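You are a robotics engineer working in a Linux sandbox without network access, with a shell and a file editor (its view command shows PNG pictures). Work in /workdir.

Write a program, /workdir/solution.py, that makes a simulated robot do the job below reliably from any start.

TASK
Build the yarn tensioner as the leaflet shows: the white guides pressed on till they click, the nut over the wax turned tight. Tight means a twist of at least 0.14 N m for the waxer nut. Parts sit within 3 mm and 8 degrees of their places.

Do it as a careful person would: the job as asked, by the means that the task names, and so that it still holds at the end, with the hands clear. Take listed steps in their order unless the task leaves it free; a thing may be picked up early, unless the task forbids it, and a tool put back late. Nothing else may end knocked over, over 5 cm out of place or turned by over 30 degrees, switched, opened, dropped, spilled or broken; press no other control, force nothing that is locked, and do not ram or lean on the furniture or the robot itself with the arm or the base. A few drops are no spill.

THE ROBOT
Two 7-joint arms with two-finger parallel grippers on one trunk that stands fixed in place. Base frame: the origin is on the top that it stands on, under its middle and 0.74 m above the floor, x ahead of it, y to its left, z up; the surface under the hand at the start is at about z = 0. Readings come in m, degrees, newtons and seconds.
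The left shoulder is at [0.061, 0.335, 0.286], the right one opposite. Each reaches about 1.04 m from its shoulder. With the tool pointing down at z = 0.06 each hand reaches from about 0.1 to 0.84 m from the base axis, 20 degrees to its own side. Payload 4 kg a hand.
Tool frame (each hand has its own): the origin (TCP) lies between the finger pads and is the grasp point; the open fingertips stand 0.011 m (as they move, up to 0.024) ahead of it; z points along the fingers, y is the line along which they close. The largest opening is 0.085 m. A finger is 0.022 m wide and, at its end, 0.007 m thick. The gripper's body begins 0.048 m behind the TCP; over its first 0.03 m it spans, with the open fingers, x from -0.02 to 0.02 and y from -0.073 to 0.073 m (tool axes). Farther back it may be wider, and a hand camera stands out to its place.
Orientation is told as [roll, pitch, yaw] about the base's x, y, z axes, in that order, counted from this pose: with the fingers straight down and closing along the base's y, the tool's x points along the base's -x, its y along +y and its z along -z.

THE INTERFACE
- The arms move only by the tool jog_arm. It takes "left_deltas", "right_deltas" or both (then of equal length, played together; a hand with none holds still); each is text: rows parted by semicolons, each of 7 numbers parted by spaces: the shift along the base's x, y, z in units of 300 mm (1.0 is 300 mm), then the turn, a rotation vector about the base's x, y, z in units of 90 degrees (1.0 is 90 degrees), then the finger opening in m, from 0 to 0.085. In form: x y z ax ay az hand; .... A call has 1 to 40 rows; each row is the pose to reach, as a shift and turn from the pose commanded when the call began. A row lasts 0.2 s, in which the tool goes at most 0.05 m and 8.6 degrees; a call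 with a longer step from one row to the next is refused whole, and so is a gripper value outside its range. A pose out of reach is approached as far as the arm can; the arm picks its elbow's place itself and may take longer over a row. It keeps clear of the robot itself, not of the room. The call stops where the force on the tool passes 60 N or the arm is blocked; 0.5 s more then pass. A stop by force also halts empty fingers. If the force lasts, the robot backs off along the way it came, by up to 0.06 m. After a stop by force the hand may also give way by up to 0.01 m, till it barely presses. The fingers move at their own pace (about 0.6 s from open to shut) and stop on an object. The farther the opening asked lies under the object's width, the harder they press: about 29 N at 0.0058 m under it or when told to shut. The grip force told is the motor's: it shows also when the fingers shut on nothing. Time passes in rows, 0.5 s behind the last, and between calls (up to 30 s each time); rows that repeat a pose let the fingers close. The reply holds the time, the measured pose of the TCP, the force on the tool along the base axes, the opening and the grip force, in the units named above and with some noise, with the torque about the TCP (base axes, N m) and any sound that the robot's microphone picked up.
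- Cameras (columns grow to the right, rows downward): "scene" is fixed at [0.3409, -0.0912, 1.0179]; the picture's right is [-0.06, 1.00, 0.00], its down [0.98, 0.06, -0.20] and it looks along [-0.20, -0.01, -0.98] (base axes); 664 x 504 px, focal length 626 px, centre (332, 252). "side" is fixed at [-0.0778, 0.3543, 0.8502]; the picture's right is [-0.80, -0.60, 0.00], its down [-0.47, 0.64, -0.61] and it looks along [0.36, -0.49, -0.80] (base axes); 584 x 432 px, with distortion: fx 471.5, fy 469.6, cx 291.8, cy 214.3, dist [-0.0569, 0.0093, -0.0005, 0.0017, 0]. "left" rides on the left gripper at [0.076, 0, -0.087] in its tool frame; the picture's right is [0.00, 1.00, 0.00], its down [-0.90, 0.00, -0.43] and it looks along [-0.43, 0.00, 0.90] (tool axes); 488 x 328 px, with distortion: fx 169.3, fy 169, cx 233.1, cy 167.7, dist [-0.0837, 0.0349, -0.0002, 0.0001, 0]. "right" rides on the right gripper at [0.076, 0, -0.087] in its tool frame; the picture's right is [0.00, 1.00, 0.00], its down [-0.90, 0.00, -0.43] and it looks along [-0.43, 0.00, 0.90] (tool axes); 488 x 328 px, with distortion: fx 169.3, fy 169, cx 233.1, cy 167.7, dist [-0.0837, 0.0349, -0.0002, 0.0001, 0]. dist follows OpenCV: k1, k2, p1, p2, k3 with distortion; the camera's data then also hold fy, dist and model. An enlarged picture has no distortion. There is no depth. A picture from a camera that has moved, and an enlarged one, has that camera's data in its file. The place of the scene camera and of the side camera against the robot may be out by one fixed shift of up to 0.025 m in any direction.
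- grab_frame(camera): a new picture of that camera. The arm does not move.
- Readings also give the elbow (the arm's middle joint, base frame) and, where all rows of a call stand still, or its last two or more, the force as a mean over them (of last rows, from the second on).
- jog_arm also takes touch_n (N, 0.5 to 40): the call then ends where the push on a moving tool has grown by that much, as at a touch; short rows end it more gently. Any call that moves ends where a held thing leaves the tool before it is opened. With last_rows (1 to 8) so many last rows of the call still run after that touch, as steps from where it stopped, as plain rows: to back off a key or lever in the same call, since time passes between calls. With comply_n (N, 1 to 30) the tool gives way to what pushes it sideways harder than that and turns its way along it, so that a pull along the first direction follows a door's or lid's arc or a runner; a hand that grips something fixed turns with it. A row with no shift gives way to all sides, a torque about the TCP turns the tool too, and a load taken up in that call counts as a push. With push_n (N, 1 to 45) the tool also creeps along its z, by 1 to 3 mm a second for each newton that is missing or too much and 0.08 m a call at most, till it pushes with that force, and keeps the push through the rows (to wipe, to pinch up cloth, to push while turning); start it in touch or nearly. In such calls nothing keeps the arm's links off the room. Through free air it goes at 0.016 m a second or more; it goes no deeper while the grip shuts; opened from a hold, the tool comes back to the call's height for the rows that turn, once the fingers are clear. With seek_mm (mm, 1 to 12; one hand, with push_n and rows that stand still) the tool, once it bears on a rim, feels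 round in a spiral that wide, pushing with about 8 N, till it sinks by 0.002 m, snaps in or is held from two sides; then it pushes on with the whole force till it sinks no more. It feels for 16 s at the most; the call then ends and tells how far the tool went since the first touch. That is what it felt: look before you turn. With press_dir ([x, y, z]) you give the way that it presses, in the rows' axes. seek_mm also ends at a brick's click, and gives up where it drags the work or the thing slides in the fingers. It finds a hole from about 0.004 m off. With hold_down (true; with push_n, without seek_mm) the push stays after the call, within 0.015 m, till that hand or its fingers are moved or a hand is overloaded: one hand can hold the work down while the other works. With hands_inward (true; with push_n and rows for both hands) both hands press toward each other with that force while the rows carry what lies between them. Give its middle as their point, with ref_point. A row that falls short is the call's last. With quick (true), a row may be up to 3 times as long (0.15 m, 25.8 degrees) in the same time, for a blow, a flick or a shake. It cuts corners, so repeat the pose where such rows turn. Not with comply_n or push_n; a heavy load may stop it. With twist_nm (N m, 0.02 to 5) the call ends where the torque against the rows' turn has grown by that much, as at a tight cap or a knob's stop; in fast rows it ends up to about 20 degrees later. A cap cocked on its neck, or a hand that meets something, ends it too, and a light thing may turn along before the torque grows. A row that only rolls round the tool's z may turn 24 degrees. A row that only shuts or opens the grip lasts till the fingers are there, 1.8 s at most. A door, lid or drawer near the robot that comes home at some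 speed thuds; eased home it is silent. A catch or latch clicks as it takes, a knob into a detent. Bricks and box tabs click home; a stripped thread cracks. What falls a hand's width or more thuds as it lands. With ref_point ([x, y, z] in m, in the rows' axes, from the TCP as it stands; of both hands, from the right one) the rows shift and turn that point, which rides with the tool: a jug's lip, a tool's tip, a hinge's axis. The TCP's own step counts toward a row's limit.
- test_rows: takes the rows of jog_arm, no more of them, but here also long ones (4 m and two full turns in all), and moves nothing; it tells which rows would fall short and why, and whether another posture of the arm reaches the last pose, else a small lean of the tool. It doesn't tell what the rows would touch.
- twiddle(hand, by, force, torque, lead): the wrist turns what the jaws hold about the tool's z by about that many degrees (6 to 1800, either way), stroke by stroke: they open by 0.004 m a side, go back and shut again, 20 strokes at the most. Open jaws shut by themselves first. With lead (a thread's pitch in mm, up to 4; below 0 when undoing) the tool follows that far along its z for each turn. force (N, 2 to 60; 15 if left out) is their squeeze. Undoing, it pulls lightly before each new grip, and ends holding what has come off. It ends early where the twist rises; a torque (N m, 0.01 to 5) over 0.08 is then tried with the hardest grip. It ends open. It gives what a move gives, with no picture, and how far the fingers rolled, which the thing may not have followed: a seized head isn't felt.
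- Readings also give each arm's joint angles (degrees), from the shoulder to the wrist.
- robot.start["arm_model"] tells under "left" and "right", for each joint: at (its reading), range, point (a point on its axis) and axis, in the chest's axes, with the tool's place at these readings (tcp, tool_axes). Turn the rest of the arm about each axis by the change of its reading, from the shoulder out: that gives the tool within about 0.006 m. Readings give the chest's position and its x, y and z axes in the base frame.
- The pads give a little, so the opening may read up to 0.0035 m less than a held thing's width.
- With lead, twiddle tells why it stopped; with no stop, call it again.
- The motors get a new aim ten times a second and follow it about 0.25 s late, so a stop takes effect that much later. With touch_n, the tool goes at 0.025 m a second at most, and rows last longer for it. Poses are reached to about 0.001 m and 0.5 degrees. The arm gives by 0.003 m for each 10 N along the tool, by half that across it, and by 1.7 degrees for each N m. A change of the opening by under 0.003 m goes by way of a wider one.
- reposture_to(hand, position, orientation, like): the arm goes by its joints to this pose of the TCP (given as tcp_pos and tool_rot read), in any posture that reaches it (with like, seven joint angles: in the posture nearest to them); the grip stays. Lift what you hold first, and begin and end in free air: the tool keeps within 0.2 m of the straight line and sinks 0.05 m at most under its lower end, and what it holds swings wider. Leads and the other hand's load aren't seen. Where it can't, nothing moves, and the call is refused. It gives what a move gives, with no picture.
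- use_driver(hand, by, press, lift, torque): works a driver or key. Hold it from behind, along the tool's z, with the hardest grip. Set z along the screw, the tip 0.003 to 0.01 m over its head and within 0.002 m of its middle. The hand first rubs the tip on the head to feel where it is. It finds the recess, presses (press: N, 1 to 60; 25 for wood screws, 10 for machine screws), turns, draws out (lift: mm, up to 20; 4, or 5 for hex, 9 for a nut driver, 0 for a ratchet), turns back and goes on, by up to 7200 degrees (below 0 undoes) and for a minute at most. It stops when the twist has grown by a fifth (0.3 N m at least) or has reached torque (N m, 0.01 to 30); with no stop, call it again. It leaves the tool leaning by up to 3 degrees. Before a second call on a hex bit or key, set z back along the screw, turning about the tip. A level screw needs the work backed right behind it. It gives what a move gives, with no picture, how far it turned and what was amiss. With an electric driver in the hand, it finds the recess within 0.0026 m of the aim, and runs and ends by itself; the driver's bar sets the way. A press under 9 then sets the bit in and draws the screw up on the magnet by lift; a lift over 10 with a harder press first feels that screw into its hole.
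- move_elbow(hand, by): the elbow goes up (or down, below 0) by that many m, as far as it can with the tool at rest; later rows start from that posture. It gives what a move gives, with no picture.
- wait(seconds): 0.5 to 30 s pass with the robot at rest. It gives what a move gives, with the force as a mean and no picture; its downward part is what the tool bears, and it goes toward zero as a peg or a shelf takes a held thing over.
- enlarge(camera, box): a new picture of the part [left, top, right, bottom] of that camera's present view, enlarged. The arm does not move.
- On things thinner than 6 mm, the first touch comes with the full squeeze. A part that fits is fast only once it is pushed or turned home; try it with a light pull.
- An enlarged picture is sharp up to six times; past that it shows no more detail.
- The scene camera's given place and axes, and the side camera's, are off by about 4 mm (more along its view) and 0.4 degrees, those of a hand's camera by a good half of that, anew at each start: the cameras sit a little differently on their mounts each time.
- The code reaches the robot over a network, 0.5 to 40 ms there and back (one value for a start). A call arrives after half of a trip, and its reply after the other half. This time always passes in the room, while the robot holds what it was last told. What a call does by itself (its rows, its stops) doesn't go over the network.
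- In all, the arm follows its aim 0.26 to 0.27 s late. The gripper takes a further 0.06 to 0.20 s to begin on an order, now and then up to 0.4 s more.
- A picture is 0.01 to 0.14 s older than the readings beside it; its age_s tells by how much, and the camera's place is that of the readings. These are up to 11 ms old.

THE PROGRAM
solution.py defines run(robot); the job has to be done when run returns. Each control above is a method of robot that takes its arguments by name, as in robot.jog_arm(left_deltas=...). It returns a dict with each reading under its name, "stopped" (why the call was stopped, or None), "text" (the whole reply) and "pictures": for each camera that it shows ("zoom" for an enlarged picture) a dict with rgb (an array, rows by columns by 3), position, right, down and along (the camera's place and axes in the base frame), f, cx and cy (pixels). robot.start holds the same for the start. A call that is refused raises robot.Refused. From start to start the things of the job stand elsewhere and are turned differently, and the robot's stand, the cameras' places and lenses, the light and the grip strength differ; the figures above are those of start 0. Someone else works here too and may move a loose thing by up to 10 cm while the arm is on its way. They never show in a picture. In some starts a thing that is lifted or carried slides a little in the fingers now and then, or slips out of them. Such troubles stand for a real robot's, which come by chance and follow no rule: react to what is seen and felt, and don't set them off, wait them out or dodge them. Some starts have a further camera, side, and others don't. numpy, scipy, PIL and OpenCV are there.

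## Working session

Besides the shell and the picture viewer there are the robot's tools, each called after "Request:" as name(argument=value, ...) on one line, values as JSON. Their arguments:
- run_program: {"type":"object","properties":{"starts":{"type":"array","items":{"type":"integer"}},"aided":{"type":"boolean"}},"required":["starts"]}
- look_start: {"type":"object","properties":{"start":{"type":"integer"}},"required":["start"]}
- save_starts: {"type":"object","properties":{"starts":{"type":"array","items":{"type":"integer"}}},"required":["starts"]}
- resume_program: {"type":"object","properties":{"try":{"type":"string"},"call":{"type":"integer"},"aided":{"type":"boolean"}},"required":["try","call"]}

Start 0 reads:
time_s: 0.0
left_tcp_pos: [0.451, 0.0889, 0.2894]
left_tool_rot: [0.0, 0.0, 0.0]
left_ft_force: [0.5, -0.4, -0.5]
left_moment: [0.0, 0.0, 0.0]
left_gripper_width: 0.0851
left_grip_force: 0.1
left_joint angles: [13.3, 24.2, -27.8, 82.0, 11.3, 76.5, 138.4]
left_elbow: [0.226, 0.2965, 0.6737]
right_tcp_pos: [0.4293, -0.3336, 0.2872]
right_tool_rot: [0.0, -0.1, 0.0]
right_ft_force: [-0.2, -0.7, 0.5]
right_moment: [-0.01, 0.01, -0.02]
right_gripper_width: 0.0852
right_grip_force: 0.0
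right_joint angles: [121.6, -43.6, 79.0, 101.0, 42.6, 89.5, 132.8]
right_elbow: [0.2176, -0.5672, 0.5937]
chest position: [-0.0, -0.0, 0.2858]
chest axes: [[1.0, 0.0004, 0.0], [-0.0004, 1.0, 0.0], [0.0, 0.0, 1.0]]
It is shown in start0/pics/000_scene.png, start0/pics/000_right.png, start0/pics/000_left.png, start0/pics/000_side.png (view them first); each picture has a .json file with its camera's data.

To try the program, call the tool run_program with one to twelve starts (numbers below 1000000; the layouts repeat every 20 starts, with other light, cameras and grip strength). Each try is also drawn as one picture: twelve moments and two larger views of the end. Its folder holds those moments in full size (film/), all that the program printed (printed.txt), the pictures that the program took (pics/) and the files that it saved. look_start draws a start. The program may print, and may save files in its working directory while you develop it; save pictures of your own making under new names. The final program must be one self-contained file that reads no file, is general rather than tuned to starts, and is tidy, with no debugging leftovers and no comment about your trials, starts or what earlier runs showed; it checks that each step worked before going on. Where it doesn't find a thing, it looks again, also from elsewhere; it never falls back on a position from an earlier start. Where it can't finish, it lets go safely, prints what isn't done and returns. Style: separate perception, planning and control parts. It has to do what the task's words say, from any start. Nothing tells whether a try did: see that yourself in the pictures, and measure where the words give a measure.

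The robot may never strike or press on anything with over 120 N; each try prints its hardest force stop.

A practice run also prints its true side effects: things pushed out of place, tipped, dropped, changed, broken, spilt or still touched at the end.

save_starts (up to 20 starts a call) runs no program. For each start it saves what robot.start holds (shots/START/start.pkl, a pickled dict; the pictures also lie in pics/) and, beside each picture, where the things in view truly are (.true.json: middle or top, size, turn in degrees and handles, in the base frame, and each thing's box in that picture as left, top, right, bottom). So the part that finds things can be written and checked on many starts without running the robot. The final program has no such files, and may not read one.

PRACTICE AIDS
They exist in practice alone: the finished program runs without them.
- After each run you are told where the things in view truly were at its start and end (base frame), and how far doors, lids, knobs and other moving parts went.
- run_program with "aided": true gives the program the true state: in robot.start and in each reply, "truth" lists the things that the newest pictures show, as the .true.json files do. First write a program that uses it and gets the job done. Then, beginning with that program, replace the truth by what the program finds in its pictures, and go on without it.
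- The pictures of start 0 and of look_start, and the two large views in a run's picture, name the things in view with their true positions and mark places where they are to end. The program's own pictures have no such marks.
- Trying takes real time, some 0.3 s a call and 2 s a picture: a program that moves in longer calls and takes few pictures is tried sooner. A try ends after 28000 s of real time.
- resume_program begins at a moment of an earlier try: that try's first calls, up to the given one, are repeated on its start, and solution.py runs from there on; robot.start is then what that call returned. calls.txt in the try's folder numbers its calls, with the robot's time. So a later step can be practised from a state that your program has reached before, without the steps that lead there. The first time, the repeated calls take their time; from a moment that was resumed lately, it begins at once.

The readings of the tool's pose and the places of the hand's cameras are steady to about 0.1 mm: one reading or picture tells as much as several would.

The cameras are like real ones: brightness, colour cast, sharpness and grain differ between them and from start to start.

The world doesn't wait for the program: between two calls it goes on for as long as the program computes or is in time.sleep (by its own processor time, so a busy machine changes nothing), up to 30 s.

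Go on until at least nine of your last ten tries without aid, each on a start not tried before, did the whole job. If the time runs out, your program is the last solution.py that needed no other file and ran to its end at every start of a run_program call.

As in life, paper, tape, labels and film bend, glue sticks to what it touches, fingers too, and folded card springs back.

```bash
cd /workdir; ls -laR . | head -50; cat start0/pics/*.json; nproc; python3 -V; pip list 2>/dev/null
```

```text
.:
total 16
drwxr-xr-x  4 agent agent 4096 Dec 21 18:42 .
drwxr-xr-x 22 root  root  4096 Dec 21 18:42 ..
drwxr-xr-x  2 agent agent 4096 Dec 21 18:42 pics
drwxr-xr-x  3 agent agent 4096 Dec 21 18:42 start0

./pics:
total 8
drwxr-xr-x 2 agent agent 4096 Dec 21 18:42 .
drwxr-xr-x 4 agent agent 4096 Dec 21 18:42 ..

./start0:
total 12
drwxr-xr-x 3 agent agent 4096 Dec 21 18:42 .
drwxr-xr-x 4 agent agent 4096 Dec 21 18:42 ..
drwxr-xr-x 2 agent agent 4096 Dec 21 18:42 pics

./start0/pics:
total 1216
drwxr-xr-x 2 agent agent   4096 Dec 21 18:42 .
drwxr-xr-x 3 agent agent   4096 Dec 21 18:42 ..
-rw-r--r-- 1 agent agent    274 Jan  1  1970 000_left.json
-rw-r--r-- 1 agent agent 228163 Jan  1  1970 000_left.png
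-rw-r--r-- 1 agent agent    273 Jan  1  1970 000_right.json
-rw-r--r-- 1 agent agent 222940 Jan  1  1970 000_right.png
-rw-r--r-- 1 agent agent    199 Jan  1  1970 000_scene.json
-rw-r--r-- 1 agent agent 416873 Jan  1  1970 000_scene.png
-rw-r--r-- 1 agent agent    276 Jan  1  1970 000_side.json
-rw-r--r-- 1 agent agent 345006 Jan  1  1970 000_side.png
{"position": [0.374, 0.0883, 0.3767], "right": [-0.0023, 1.0, -0.0002], "down": [0.9027, 0.0022, 0.4303], "along": [0.4303, 0.0009, -0.9027], "f": 169.3, "cx": 233.1, "cy": 167.7, "fy": 169.0, "dist": [-0.0837, 0.0349, -0.0002, 0.0001, 0], "model": "radial", "age_s": 0.023}{"position": [0.3537, -0.3333, 0.3738], "right": [-0.0009, 1.0, -0.0], "down": [0.9021, 0.0009, 0.4316], "along": [0.4316, 0.0004, -0.9021], "f": 169.3, "cx": 233.1, "cy": 167.7, "fy": 169.0, "dist": [-0.0837, 0.0349, -0.0002, 0.0001, 0], "model": "radial", "age_s": 0.014}{"position": [0.3409, -0.0912, 1.0179], "right": [-0.0568, 0.9984, 0.0], "down": [0.9779, 0.0556, -0.2018], "along": [-0.2014, -0.0115, -0.9794], "f": 625.7, "cx": 332.0, "cy": 252.0, "age_s": 0.099}{"position": [-0.0778, 0.3543, 0.8502], "right": [-0.8032, -0.5957, 0.0], "down": [-0.4738, 0.639, -0.606], "along": [0.361, -0.4867, -0.7955], "f": 471.5, "cx": 291.8, "cy": 214.3, "fy": 469.6, "dist": [-0.0569, 0.0093, -0.0005, 0.0017, 0], "model": "radial", "age_s": 0.106}2
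Python 3.13.15
```

View /workdir/start0/pics/000_scene.png

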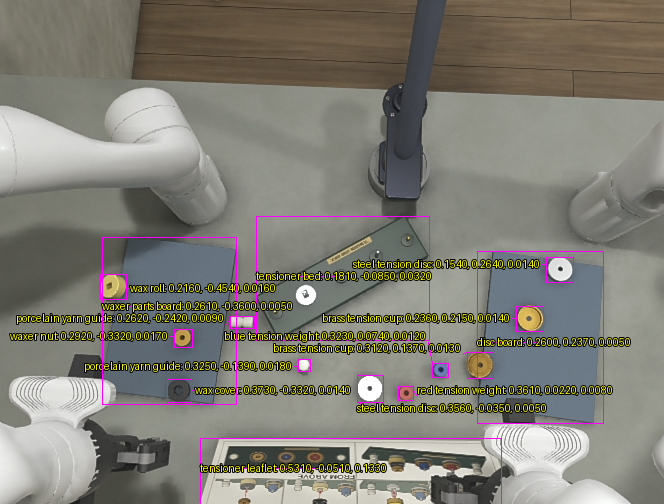

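View /workdir/start0/pics/000_right.png

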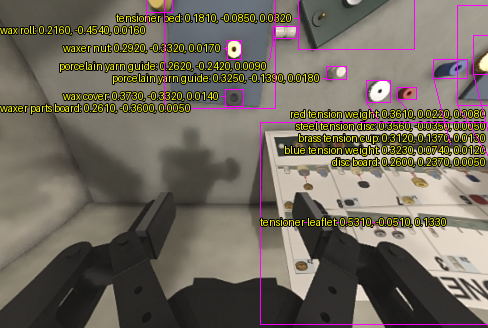

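View /workdir/start0/pics/000_left.png

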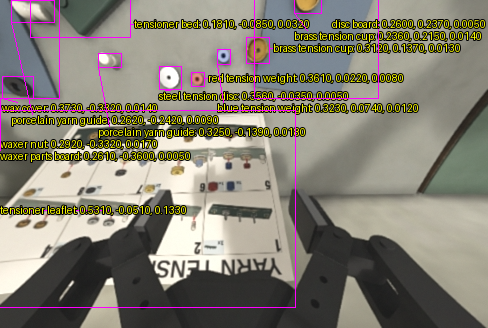

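View /workdir/start0/pics/000_side.png

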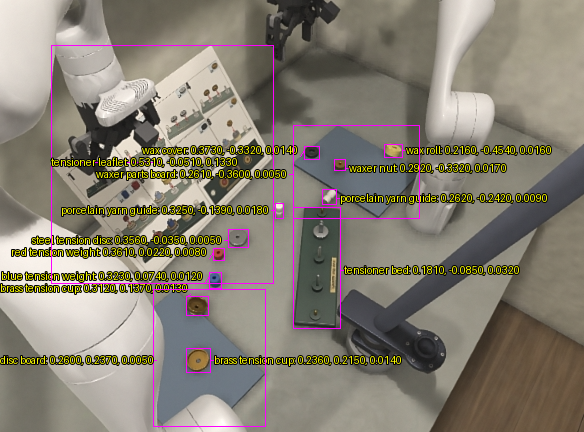

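Request:
save_starts(starts=[0,1,2,3,4,5,6,7,8,9,10,11,12,13,14,15,16,17,18,19])

```text
shots/0: start.pkl, pics/000_scene.true.json, pics/000_right.true.json, pics/000_left.true.json, pics/000_side.true.json
shots/1: start.pkl, pics/000_scene.true.json, pics/000_right.true.json, pics/000_left.true.json, pics/000_side.true.json
shots/2: start.pkl, pics/000_scene.true.json, pics/000_right.true.json, pics/000_left.true.json, pics/000_side.true.json
shots/3: start.pkl, pics/000_scene.true.json, pics/000_right.true.json, pics/000_left.true.json, pics/000_side.true.json
shots/4: start.pkl, pics/000_scene.true.json, pics/000_right.true.json, pics/000_left.true.json, pics/000_side.true.json
shots/5: start.pkl, pics/000_scene.true.json, pics/000_right.true.json, pics/000_left.true.json, pics/000_side.true.json
shots/6: start.pkl, pics/000_scene.true.json, pics/000_right.true.json, pics/000_left.true.json, pics/000_side.true.json
shots/7: start.pkl, pics/000_scene.true.json, pics/000_right.true.json, pics/000_left.true.json, pics/000_side.true.json
shots/8: start.pkl, pics/000_scene.true.json, pics/000_right.true.json, pics/000_left.true.json, pics/000_side.true.json
shots/9: start.pkl, pics/000_scene.true.json, pics/000_right.true.json, pics/000_left.true.json, pics/000_side.true.json
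shots/10: start.pkl, pics/000_scene.true.json, pics/000_right.true.json, pics/000_left.true.json, pics/000_side.true.json
shots/11: start.pkl, pics/000_scene.true.json, pics/000_right.true.json, pics/000_left.true.json, pics/000_side.true.json
shots/12: start.pkl, pics/000_scene.true.json, pics/000_right.true.json, pics/000_left.true.json, pics/000_side.true.json
shots/13: start.pkl, pics/000_scene.true.json, pics/000_right.true.json, pics/000_left.true.json, pics/000_side.true.json
shots/14: start.pkl, pics/000_scene.true.json, pics/000_right.true.json, pics/000_left.true.json, pics/000_side.true.json
shots/15: start.pkl, pics/000_scene.true.json, pics/000_right.true.json, pics/000_left.true.json, pics/000_side.true.json
shots/16: start.pkl, pics/000_scene.true.json, pics/000_right.true.json, pics/000_left.true.json, pics/000_side.true.json
shots/17: start.pkl, pics/000_scene.true.json, pics/000_right.true.json, pics/000_left.true.json, pics/000_side.true.json
shots/18: start.pkl, pics/000_scene.true.json, pics/000_right.true.json, pics/000_left.true.json, pics/000_side.true.json
shots/19: start.pkl, pics/000_scene.true.json, pics/000_right.true.json, pics/000_left.true.json, pics/000_side.true.json
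```

```bash
cd /workdir; ls -R shots | head -40; python3 -c "
import numpy, scipy, cv2, PIL; print(numpy.__version__, scipy.__version__, cv2.__version__, PIL.__version__)"; python3 -c "import matplotlib"; free -g
```

```text
shots:
0
1
10
11
12
13
14
15
16
17
18
19
2
3
4
5
6
7
8
9

shots/0:
pics
start.pkl

shots/0/pics:
000_left.json
000_left.png
000_left.true.json
000_right.json
000_right.png
000_right.true.json
000_scene.json
000_scene.png
000_scene.true.json
000_side.json
000_side.png
000_side.true.json

2.3.5 1.16.1 4.12.0 12.3.0
               total        used        free      shared  buff/cache   available
Mem:               3           0           3           0           0           3
Swap:              0           0           0Traceback (most recent call last):
  File "<string>", line 1, in <module>
    import matplotlib
ModuleNotFoundError: No module named 'matplotlib'
```

```bash
cd /workdir; python3 -c "
import json,pickle
for t in json.load(open('shots/0/pics/000_scene.true.json')) if isinstance(json.load(open('shots/0/pics/000_scene.true.json')),list) else [json.load(open('shots/0/pics/000_scene.true.json'))]: print(t)
s=pickle.load(open('shots/0/start.pkl','rb'))
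for k,v in s.items():
    if k!='pictures': print(k,v)
print({k:{a:(b if a!='rgb' else b.shape) for a,b in v.items()} for k,v in s['pictures'].items()})
"
python3 -c "
import cv2,numpy as np
for g in range(5):
    ims=[cv2.imread(f'shots/{i}/pics/000_scene.png') for i in range(g*4,g*4+4)]
    H=max(i.shape[0] for i in ims);W=max(i.shape[1] for i in ims)
    print([i.shape for i in ims])
    ims=[cv2.copyMakeBorder(i,0,H-i.shape[0],0,W-i.shape[1],0) for i in ims]
    cv2.imwrite(f'/tmp/m{g}.png',np.vstack([np.hstack(ims[:2]),np.hstack(ims[2:])]))
"; ls shots/*/pics/000_side.png
```

```text
{'time_s': 0.0, 'things': [{'name': 'tensioner bed', 'centre': [0.181, -0.085, 0.032], 'size': [0.28, 0.08, 0.064], 'yaw': -58.0, 'tilt': 0, 'foot_top_z': [0.0, 0.064], 'box': [256, 216, 429, 340]}, {'name': 'steel tension disc', 'centre': [0.154, 0.264, 0.014], 'size': [0.04, 0.04, 0.01], 'yaw': -67.0, 'tilt': 0, 'foot_top_z': [0.009, 0.019], 'box': [546, 257, 573, 282]}, {'name': 'brass tension cup', 'centre': [0.236, 0.215, 0.014], 'size': [0.04, 0.04, 0.01], 'yaw': -90.0, 'tilt': 0, 'foot_top_z': [0.009, 0.019], 'box': [516, 306, 543, 331]}, {'name': 'red tension weight', 'centre': [0.361, 0.022, 0.008], 'size': [0.022, 0.021, 0.015], 'yaw': 3.0, 'tilt': 0, 'foot_top_z': [0.0, 0.015], 'box': [398, 386, 413, 400]}, {'name': 'steel tension disc', 'centre': [0.356, -0.035, 0.005], 'size': [0.04, 0.04, 0.01], 'yaw': -17.0, 'tilt': 0, 'foot_top_z': [0.0, 0.01], 'box': [357, 375, 383, 402]}, {'name': 'brass tension cup', 'centre': [0.312, 0.137, 0.013], 'size': [0.04, 0.04, 0.01], 'yaw': 154.0, 'tilt': 24, 'foot_top_z': [-0.003, 0.028], 'box': [467, 352, 493, 378]}, {'name': 'blue tension weight', 'centre': [0.323, 0.074, 0.012], 'size': [0.022, 0.021, 0.023], 'yaw': 22.0, 'tilt': 0, 'foot_top_z':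 [0.0, 0.023], 'box': [432, 363, 448, 377]}, {'name': 'wax roll', 'centre': [0.216, -0.454, 0.016], 'size': [0.038, 0.038, 0.018], 'yaw': -65.0, 'tilt': 24, 'foot_top_z': [-0.003, 0.035], 'box': [100, 274, 126, 299]}, {'name': 'wax cover', 'centre': [0.373, -0.332, 0.014], 'size': [0.034, 0.034, 0.01], 'yaw': 30.0, 'tilt': 0, 'foot_top_z': [0.009, 0.019], 'box': [167, 379, 191, 402]}, {'name': 'porcelain yarn guide', 'centre': [0.262, -0.242, 0.009], 'size': [0.018, 0.018, 0.036], 'yaw': -179.0, 'tilt': 90, 'foot_top_z': [-0.004, 0.022], 'box': [230, 316, 254, 328]}, {'name': 'porcelain yarn guide', 'centre': [0.325, -0.139, 0.018], 'size': [0.018, 0.018, 0.036], 'yaw': 103.0, 'tilt': 0, 'foot_top_z': [0.0, 0.036], 'box': [298, 359, 310, 371]}, {'name': 'waxer nut', 'centre': [0.292, -0.332, 0.017], 'size': [0.027, 0.027, 0.015], 'yaw': 41.0, 'tilt': 0, 'foot_top_z': [0.009, 0.024], 'box': [174, 329, 192, 347]}, {'name': 'tensioner leaflet', 'centre': [0.531, -0.051, 0.133], 'size': [0.42, 0.193, 0.265], 'yaw': -88.0, 'tilt': 0, 'foot_top_z': [0.0, 0.265], 'box': [200, 438, 501, 504]}, {'name': 'waxer parts board', 'centre': [0.261, -0.36, 0.005], 'size': [0.18, 0.25, 0.009], 'yaw': -94.0, 'tilt': 0, 'foot_top_z': [0.0, 0.009], 'box': [102, 237, 236, 404]}, {'name': 'disc board', 'centre': [0.26, 0.237, 0.005], 'size': [0.18, 0.25, 0.009], 'yaw': -96.0, 'tilt': 0, 'foot_top_z': [0.0, 0.009], 'box': [477, 251, 603, 423]}]}
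stopped None
text time_s: 0.0
left_tcp_pos: [0.451, 0.0889, 0.2894]
left_tool_rot: [0.0, 0.0, 0.0]
left_ft_force: [0.5, -0.4, -0.5]
left_moment: [0.0, 0.0, 0.0]
left_gripper_width: 0.0851
left_grip_force: 0.1
left_joint angles: [13.3, 24.2, -27.8, 82.0, 11.3, 76.5, 138.4]
left_elbow: [0.226, 0.2965, 0.6737]
right_tcp_pos: [0.4293, -0.3336, 0.2872]
right_tool_rot: [0.0, -0.1, 0.0]
right_ft_force: [-0.2, -0.7, 0.5]
right_moment: [-0.01, 0.01, -0.02]
right_gripper_width: 0.0852
right_grip_force: 0.0
right_joint angles: [121.6, -43.6, 79.0, 101.0, 42.6, 89.5, 132.8]
right_elbow: [0.2176, -0.5672, 0.5937]
chest position: [-0.0, -0.0, 0.2858]
chest axes: [[1.0, 0.0004, 0.0], [-0.0004, 1.0, 0.0], [0.0, 0.0, 1.0]]
time_s 0.0
left_tcp_pos [0.451, 0.0889, 0.2894]
left_tool_rot [0.0, 0.0, 0.0]
left_ft_force [0.5, -0.4, -0.5]
left_moment [0.0, 0.0, 0.0]
left_gripper_width 0.0851
left_grip_force 0.1
left_joint angles [13.3, 24.2, -27.8, 82.0, 11.3, 76.5, 138.4]
left_elbow [0.226, 0.2965, 0.6737]
right_tcp_pos [0.4293, -0.3336, 0.2872]
right_tool_rot [0.0, -0.1, 0.0]
right_ft_force [-0.2, -0.7, 0.5]
right_moment [-0.01, 0.01, -0.02]
right_gripper_width 0.0852
right_grip_force 0.0
right_joint angles [121.6, -43.6, 79.0, 101.0, 42.6, 89.5, 132.8]
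right_elbow [0.2176, -0.5672, 0.5937]
chest position [-0.0, -0.0, 0.2858]
chest axes [[1.0, 0.0004, 0.0], [-0.0004, 1.0, 0.0], [0.0, 0.0, 1.0]]
arm_model {'left': {'at': [13.28, 24.19, -27.76, 82.03, 11.32, 76.54, 138.39], 'range': [[-175.0, 175.0], [-126.0, 126.0], [-175.0, 175.0], [2.0, 145.0], [-175.0, 175.0], [-117.0, 117.0], [-175.0, 175.0]], 'point': [[0.06, 0.33, -0.1283], [0.0612, 0.3352, 0.0], [0.1466, 0.3216, 0.1919], [0.2266, 0.297, 0.3851], [0.3743, 0.1576, 0.3378], [0.4512, 0.089, 0.3131], [0.4511, 0.0889, 0.1457]], 'axis': [[0.0, 0.0, -1.0], [0.2296, 0.9733, 0.0], [0.3988, -0.0941, 0.9122], [0.6167, 0.7637, -0.1909], [0.7274, -0.6456, -0.2327], [0.6638, 0.7479, 0.0], [0.0, 0.0, -1.0]], 'slides': [False, False, False, False, False, False, False], 'tcp': [0.4511, 0.0889, 0.0036], 'tool_axes': [[-1.0, -0.0005, 0.0], [-0.0005, 1.0, 0.0], [0.0, 0.0, -1.0]]}, 'right': {'at': [121.62, -43.59, 78.95, 100.96, 42.64, 89.49, 132.83], 'range': [[-175.0, 175.0], [-126.0, 126.0], [-175.0, 175.0], [2.0, 145.0], [-175.0, 175.0], [-117.0, 117.0], [-175.0, 175.0]], 'point': [[0.06, -0.33, -0.1283], [0.0646, -0.3272, 0.0], [0.1461, -0.4474, 0.1524], [0.2187, -0.5677, 0.3091], [0.3571, -0.4117, 0.3117], [0.429, -0.334, 0.3109], [0.4291, -0.3338, 0.1434]], 'axis': [[0.0, 0.0, 1.0], [-0.8516, -0.5243, 0.0], [-0.3615, 0.5872, -0.7242], [-0.5359, 0.5048, 0.6768], [-0.6803, -0.7329, 0.008], [-0.7329, 0.6803, -0.0008], [-0.0012, -0.0002, 1.0]], 'slides': [False, False, False, False, False, False, False], 'tcp': [0.4293, -0.3338, 0.0014], 'tool_axes': [[-1.0, 0.0007, -0.0012], [0.0007, 1.0, 0.0002], [0.0012, 0.0002, -1.0]]}}
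{'scene': {'position': array([ 0.3409, -0.0912,  1.0179]), 'right': array([-0.0568,  0.9984,  0.    ]), 'down': array([ 0.9779,  0.0556, -0.2018]), 'along': array([-0.2014, -0.0115, -0.9794]), 'f': 625.7, 'cx': 332.0, 'cy': 252.0, 'age_s': 0.099, 'rgb': (504, 664, 3)}, 'right': {'position': array([ 0.3537, -0.3333,  0.3738]), 'right': array([-9.e-04,  1.e+00, -0.e+00]), 'down': array([9.021e-01, 9.000e-04, 4.316e-01]), 'along': array([ 4.316e-01,  4.000e-04, -9.021e-01]), 'f': 169.3, 'cx': 233.1, 'cy': 167.7, 'fy': 169.0, 'dist': array([-0.0837,  0.0349, -0.0002,  0.0001,  0.    ]), 'model': 'radial', 'age_s': 0.014, 'rgb': (328, 488, 3)}, 'left': {'position': array([0.374 , 0.0883, 0.3767]), 'right': array([-2.3e-03,  1.0e+00, -2.0e-04]), 'down': array([0.9027, 0.0022, 0.4303]), 'along': array([ 4.303e-01,  9.000e-04, -9.027e-01]), 'f': 169.3, 'cx': 233.1, 'cy': 167.7, 'fy': 169.0, 'dist': array([-0.0837,  0.0349, -0.0002,  0.0001,  0.    ]), 'model': 'radial', 'age_s': 0.023, 'rgb': (328, 488, 3)}, 'side': {'position': array([-0.0778,  0.3543,  0.8502]), 'right': array([-0.8032, -0.5957,  0.    ]), 'down': array([-0.4738,  0.639 , -0.606 ]), 'along': array([ 0.361 , -0.4867, -0.7955]), 'f': 471.5, 'cx': 291.8, 'cy': 214.3, 'fy': 469.6, 'dist': array([-0.0569,  0.0093, -0.0005,  0.0017,  0.    ]), 'model': 'radial', 'age_s': 0.106, 'rgb': (432, 584, 3)}}
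[(504, 664, 3), (504, 664, 3), (504, 664, 3), (504, 664, 3)]
[(504, 664, 3), (504, 664, 3), (504, 664, 3), (504, 664, 3)]
[(504, 664, 3), (504, 664, 3), (504, 664, 3), (504, 664, 3)]
[(504, 664, 3), (504, 664, 3), (504, 664, 3), (504, 664, 3)]
[(504, 664, 3), (504, 664, 3), (504, 664, 3), (504, 664, 3)]
shots/0/pics/000_side.png
shots/1/pics/000_side.png
shots/10/pics/000_side.png
shots/11/pics/000_side.png
shots/12/pics/000_side.png
shots/13/pics/000_side.png
shots/14/pics/000_side.png
shots/15/pics/000_side.png
shots/16/pics/000_side.png
shots/17/pics/000_side.png
shots/18/pics/000_side.png
shots/19/pics/000_side.png
shots/2/pics/000_side.png
shots/3/pics/000_side.png
shots/4/pics/000_side.png
shots/5/pics/000_side.png
shots/6/pics/000_side.png
shots/7/pics/000_side.png
shots/8/pics/000_side.png
shots/9/pics/000_side.png
```

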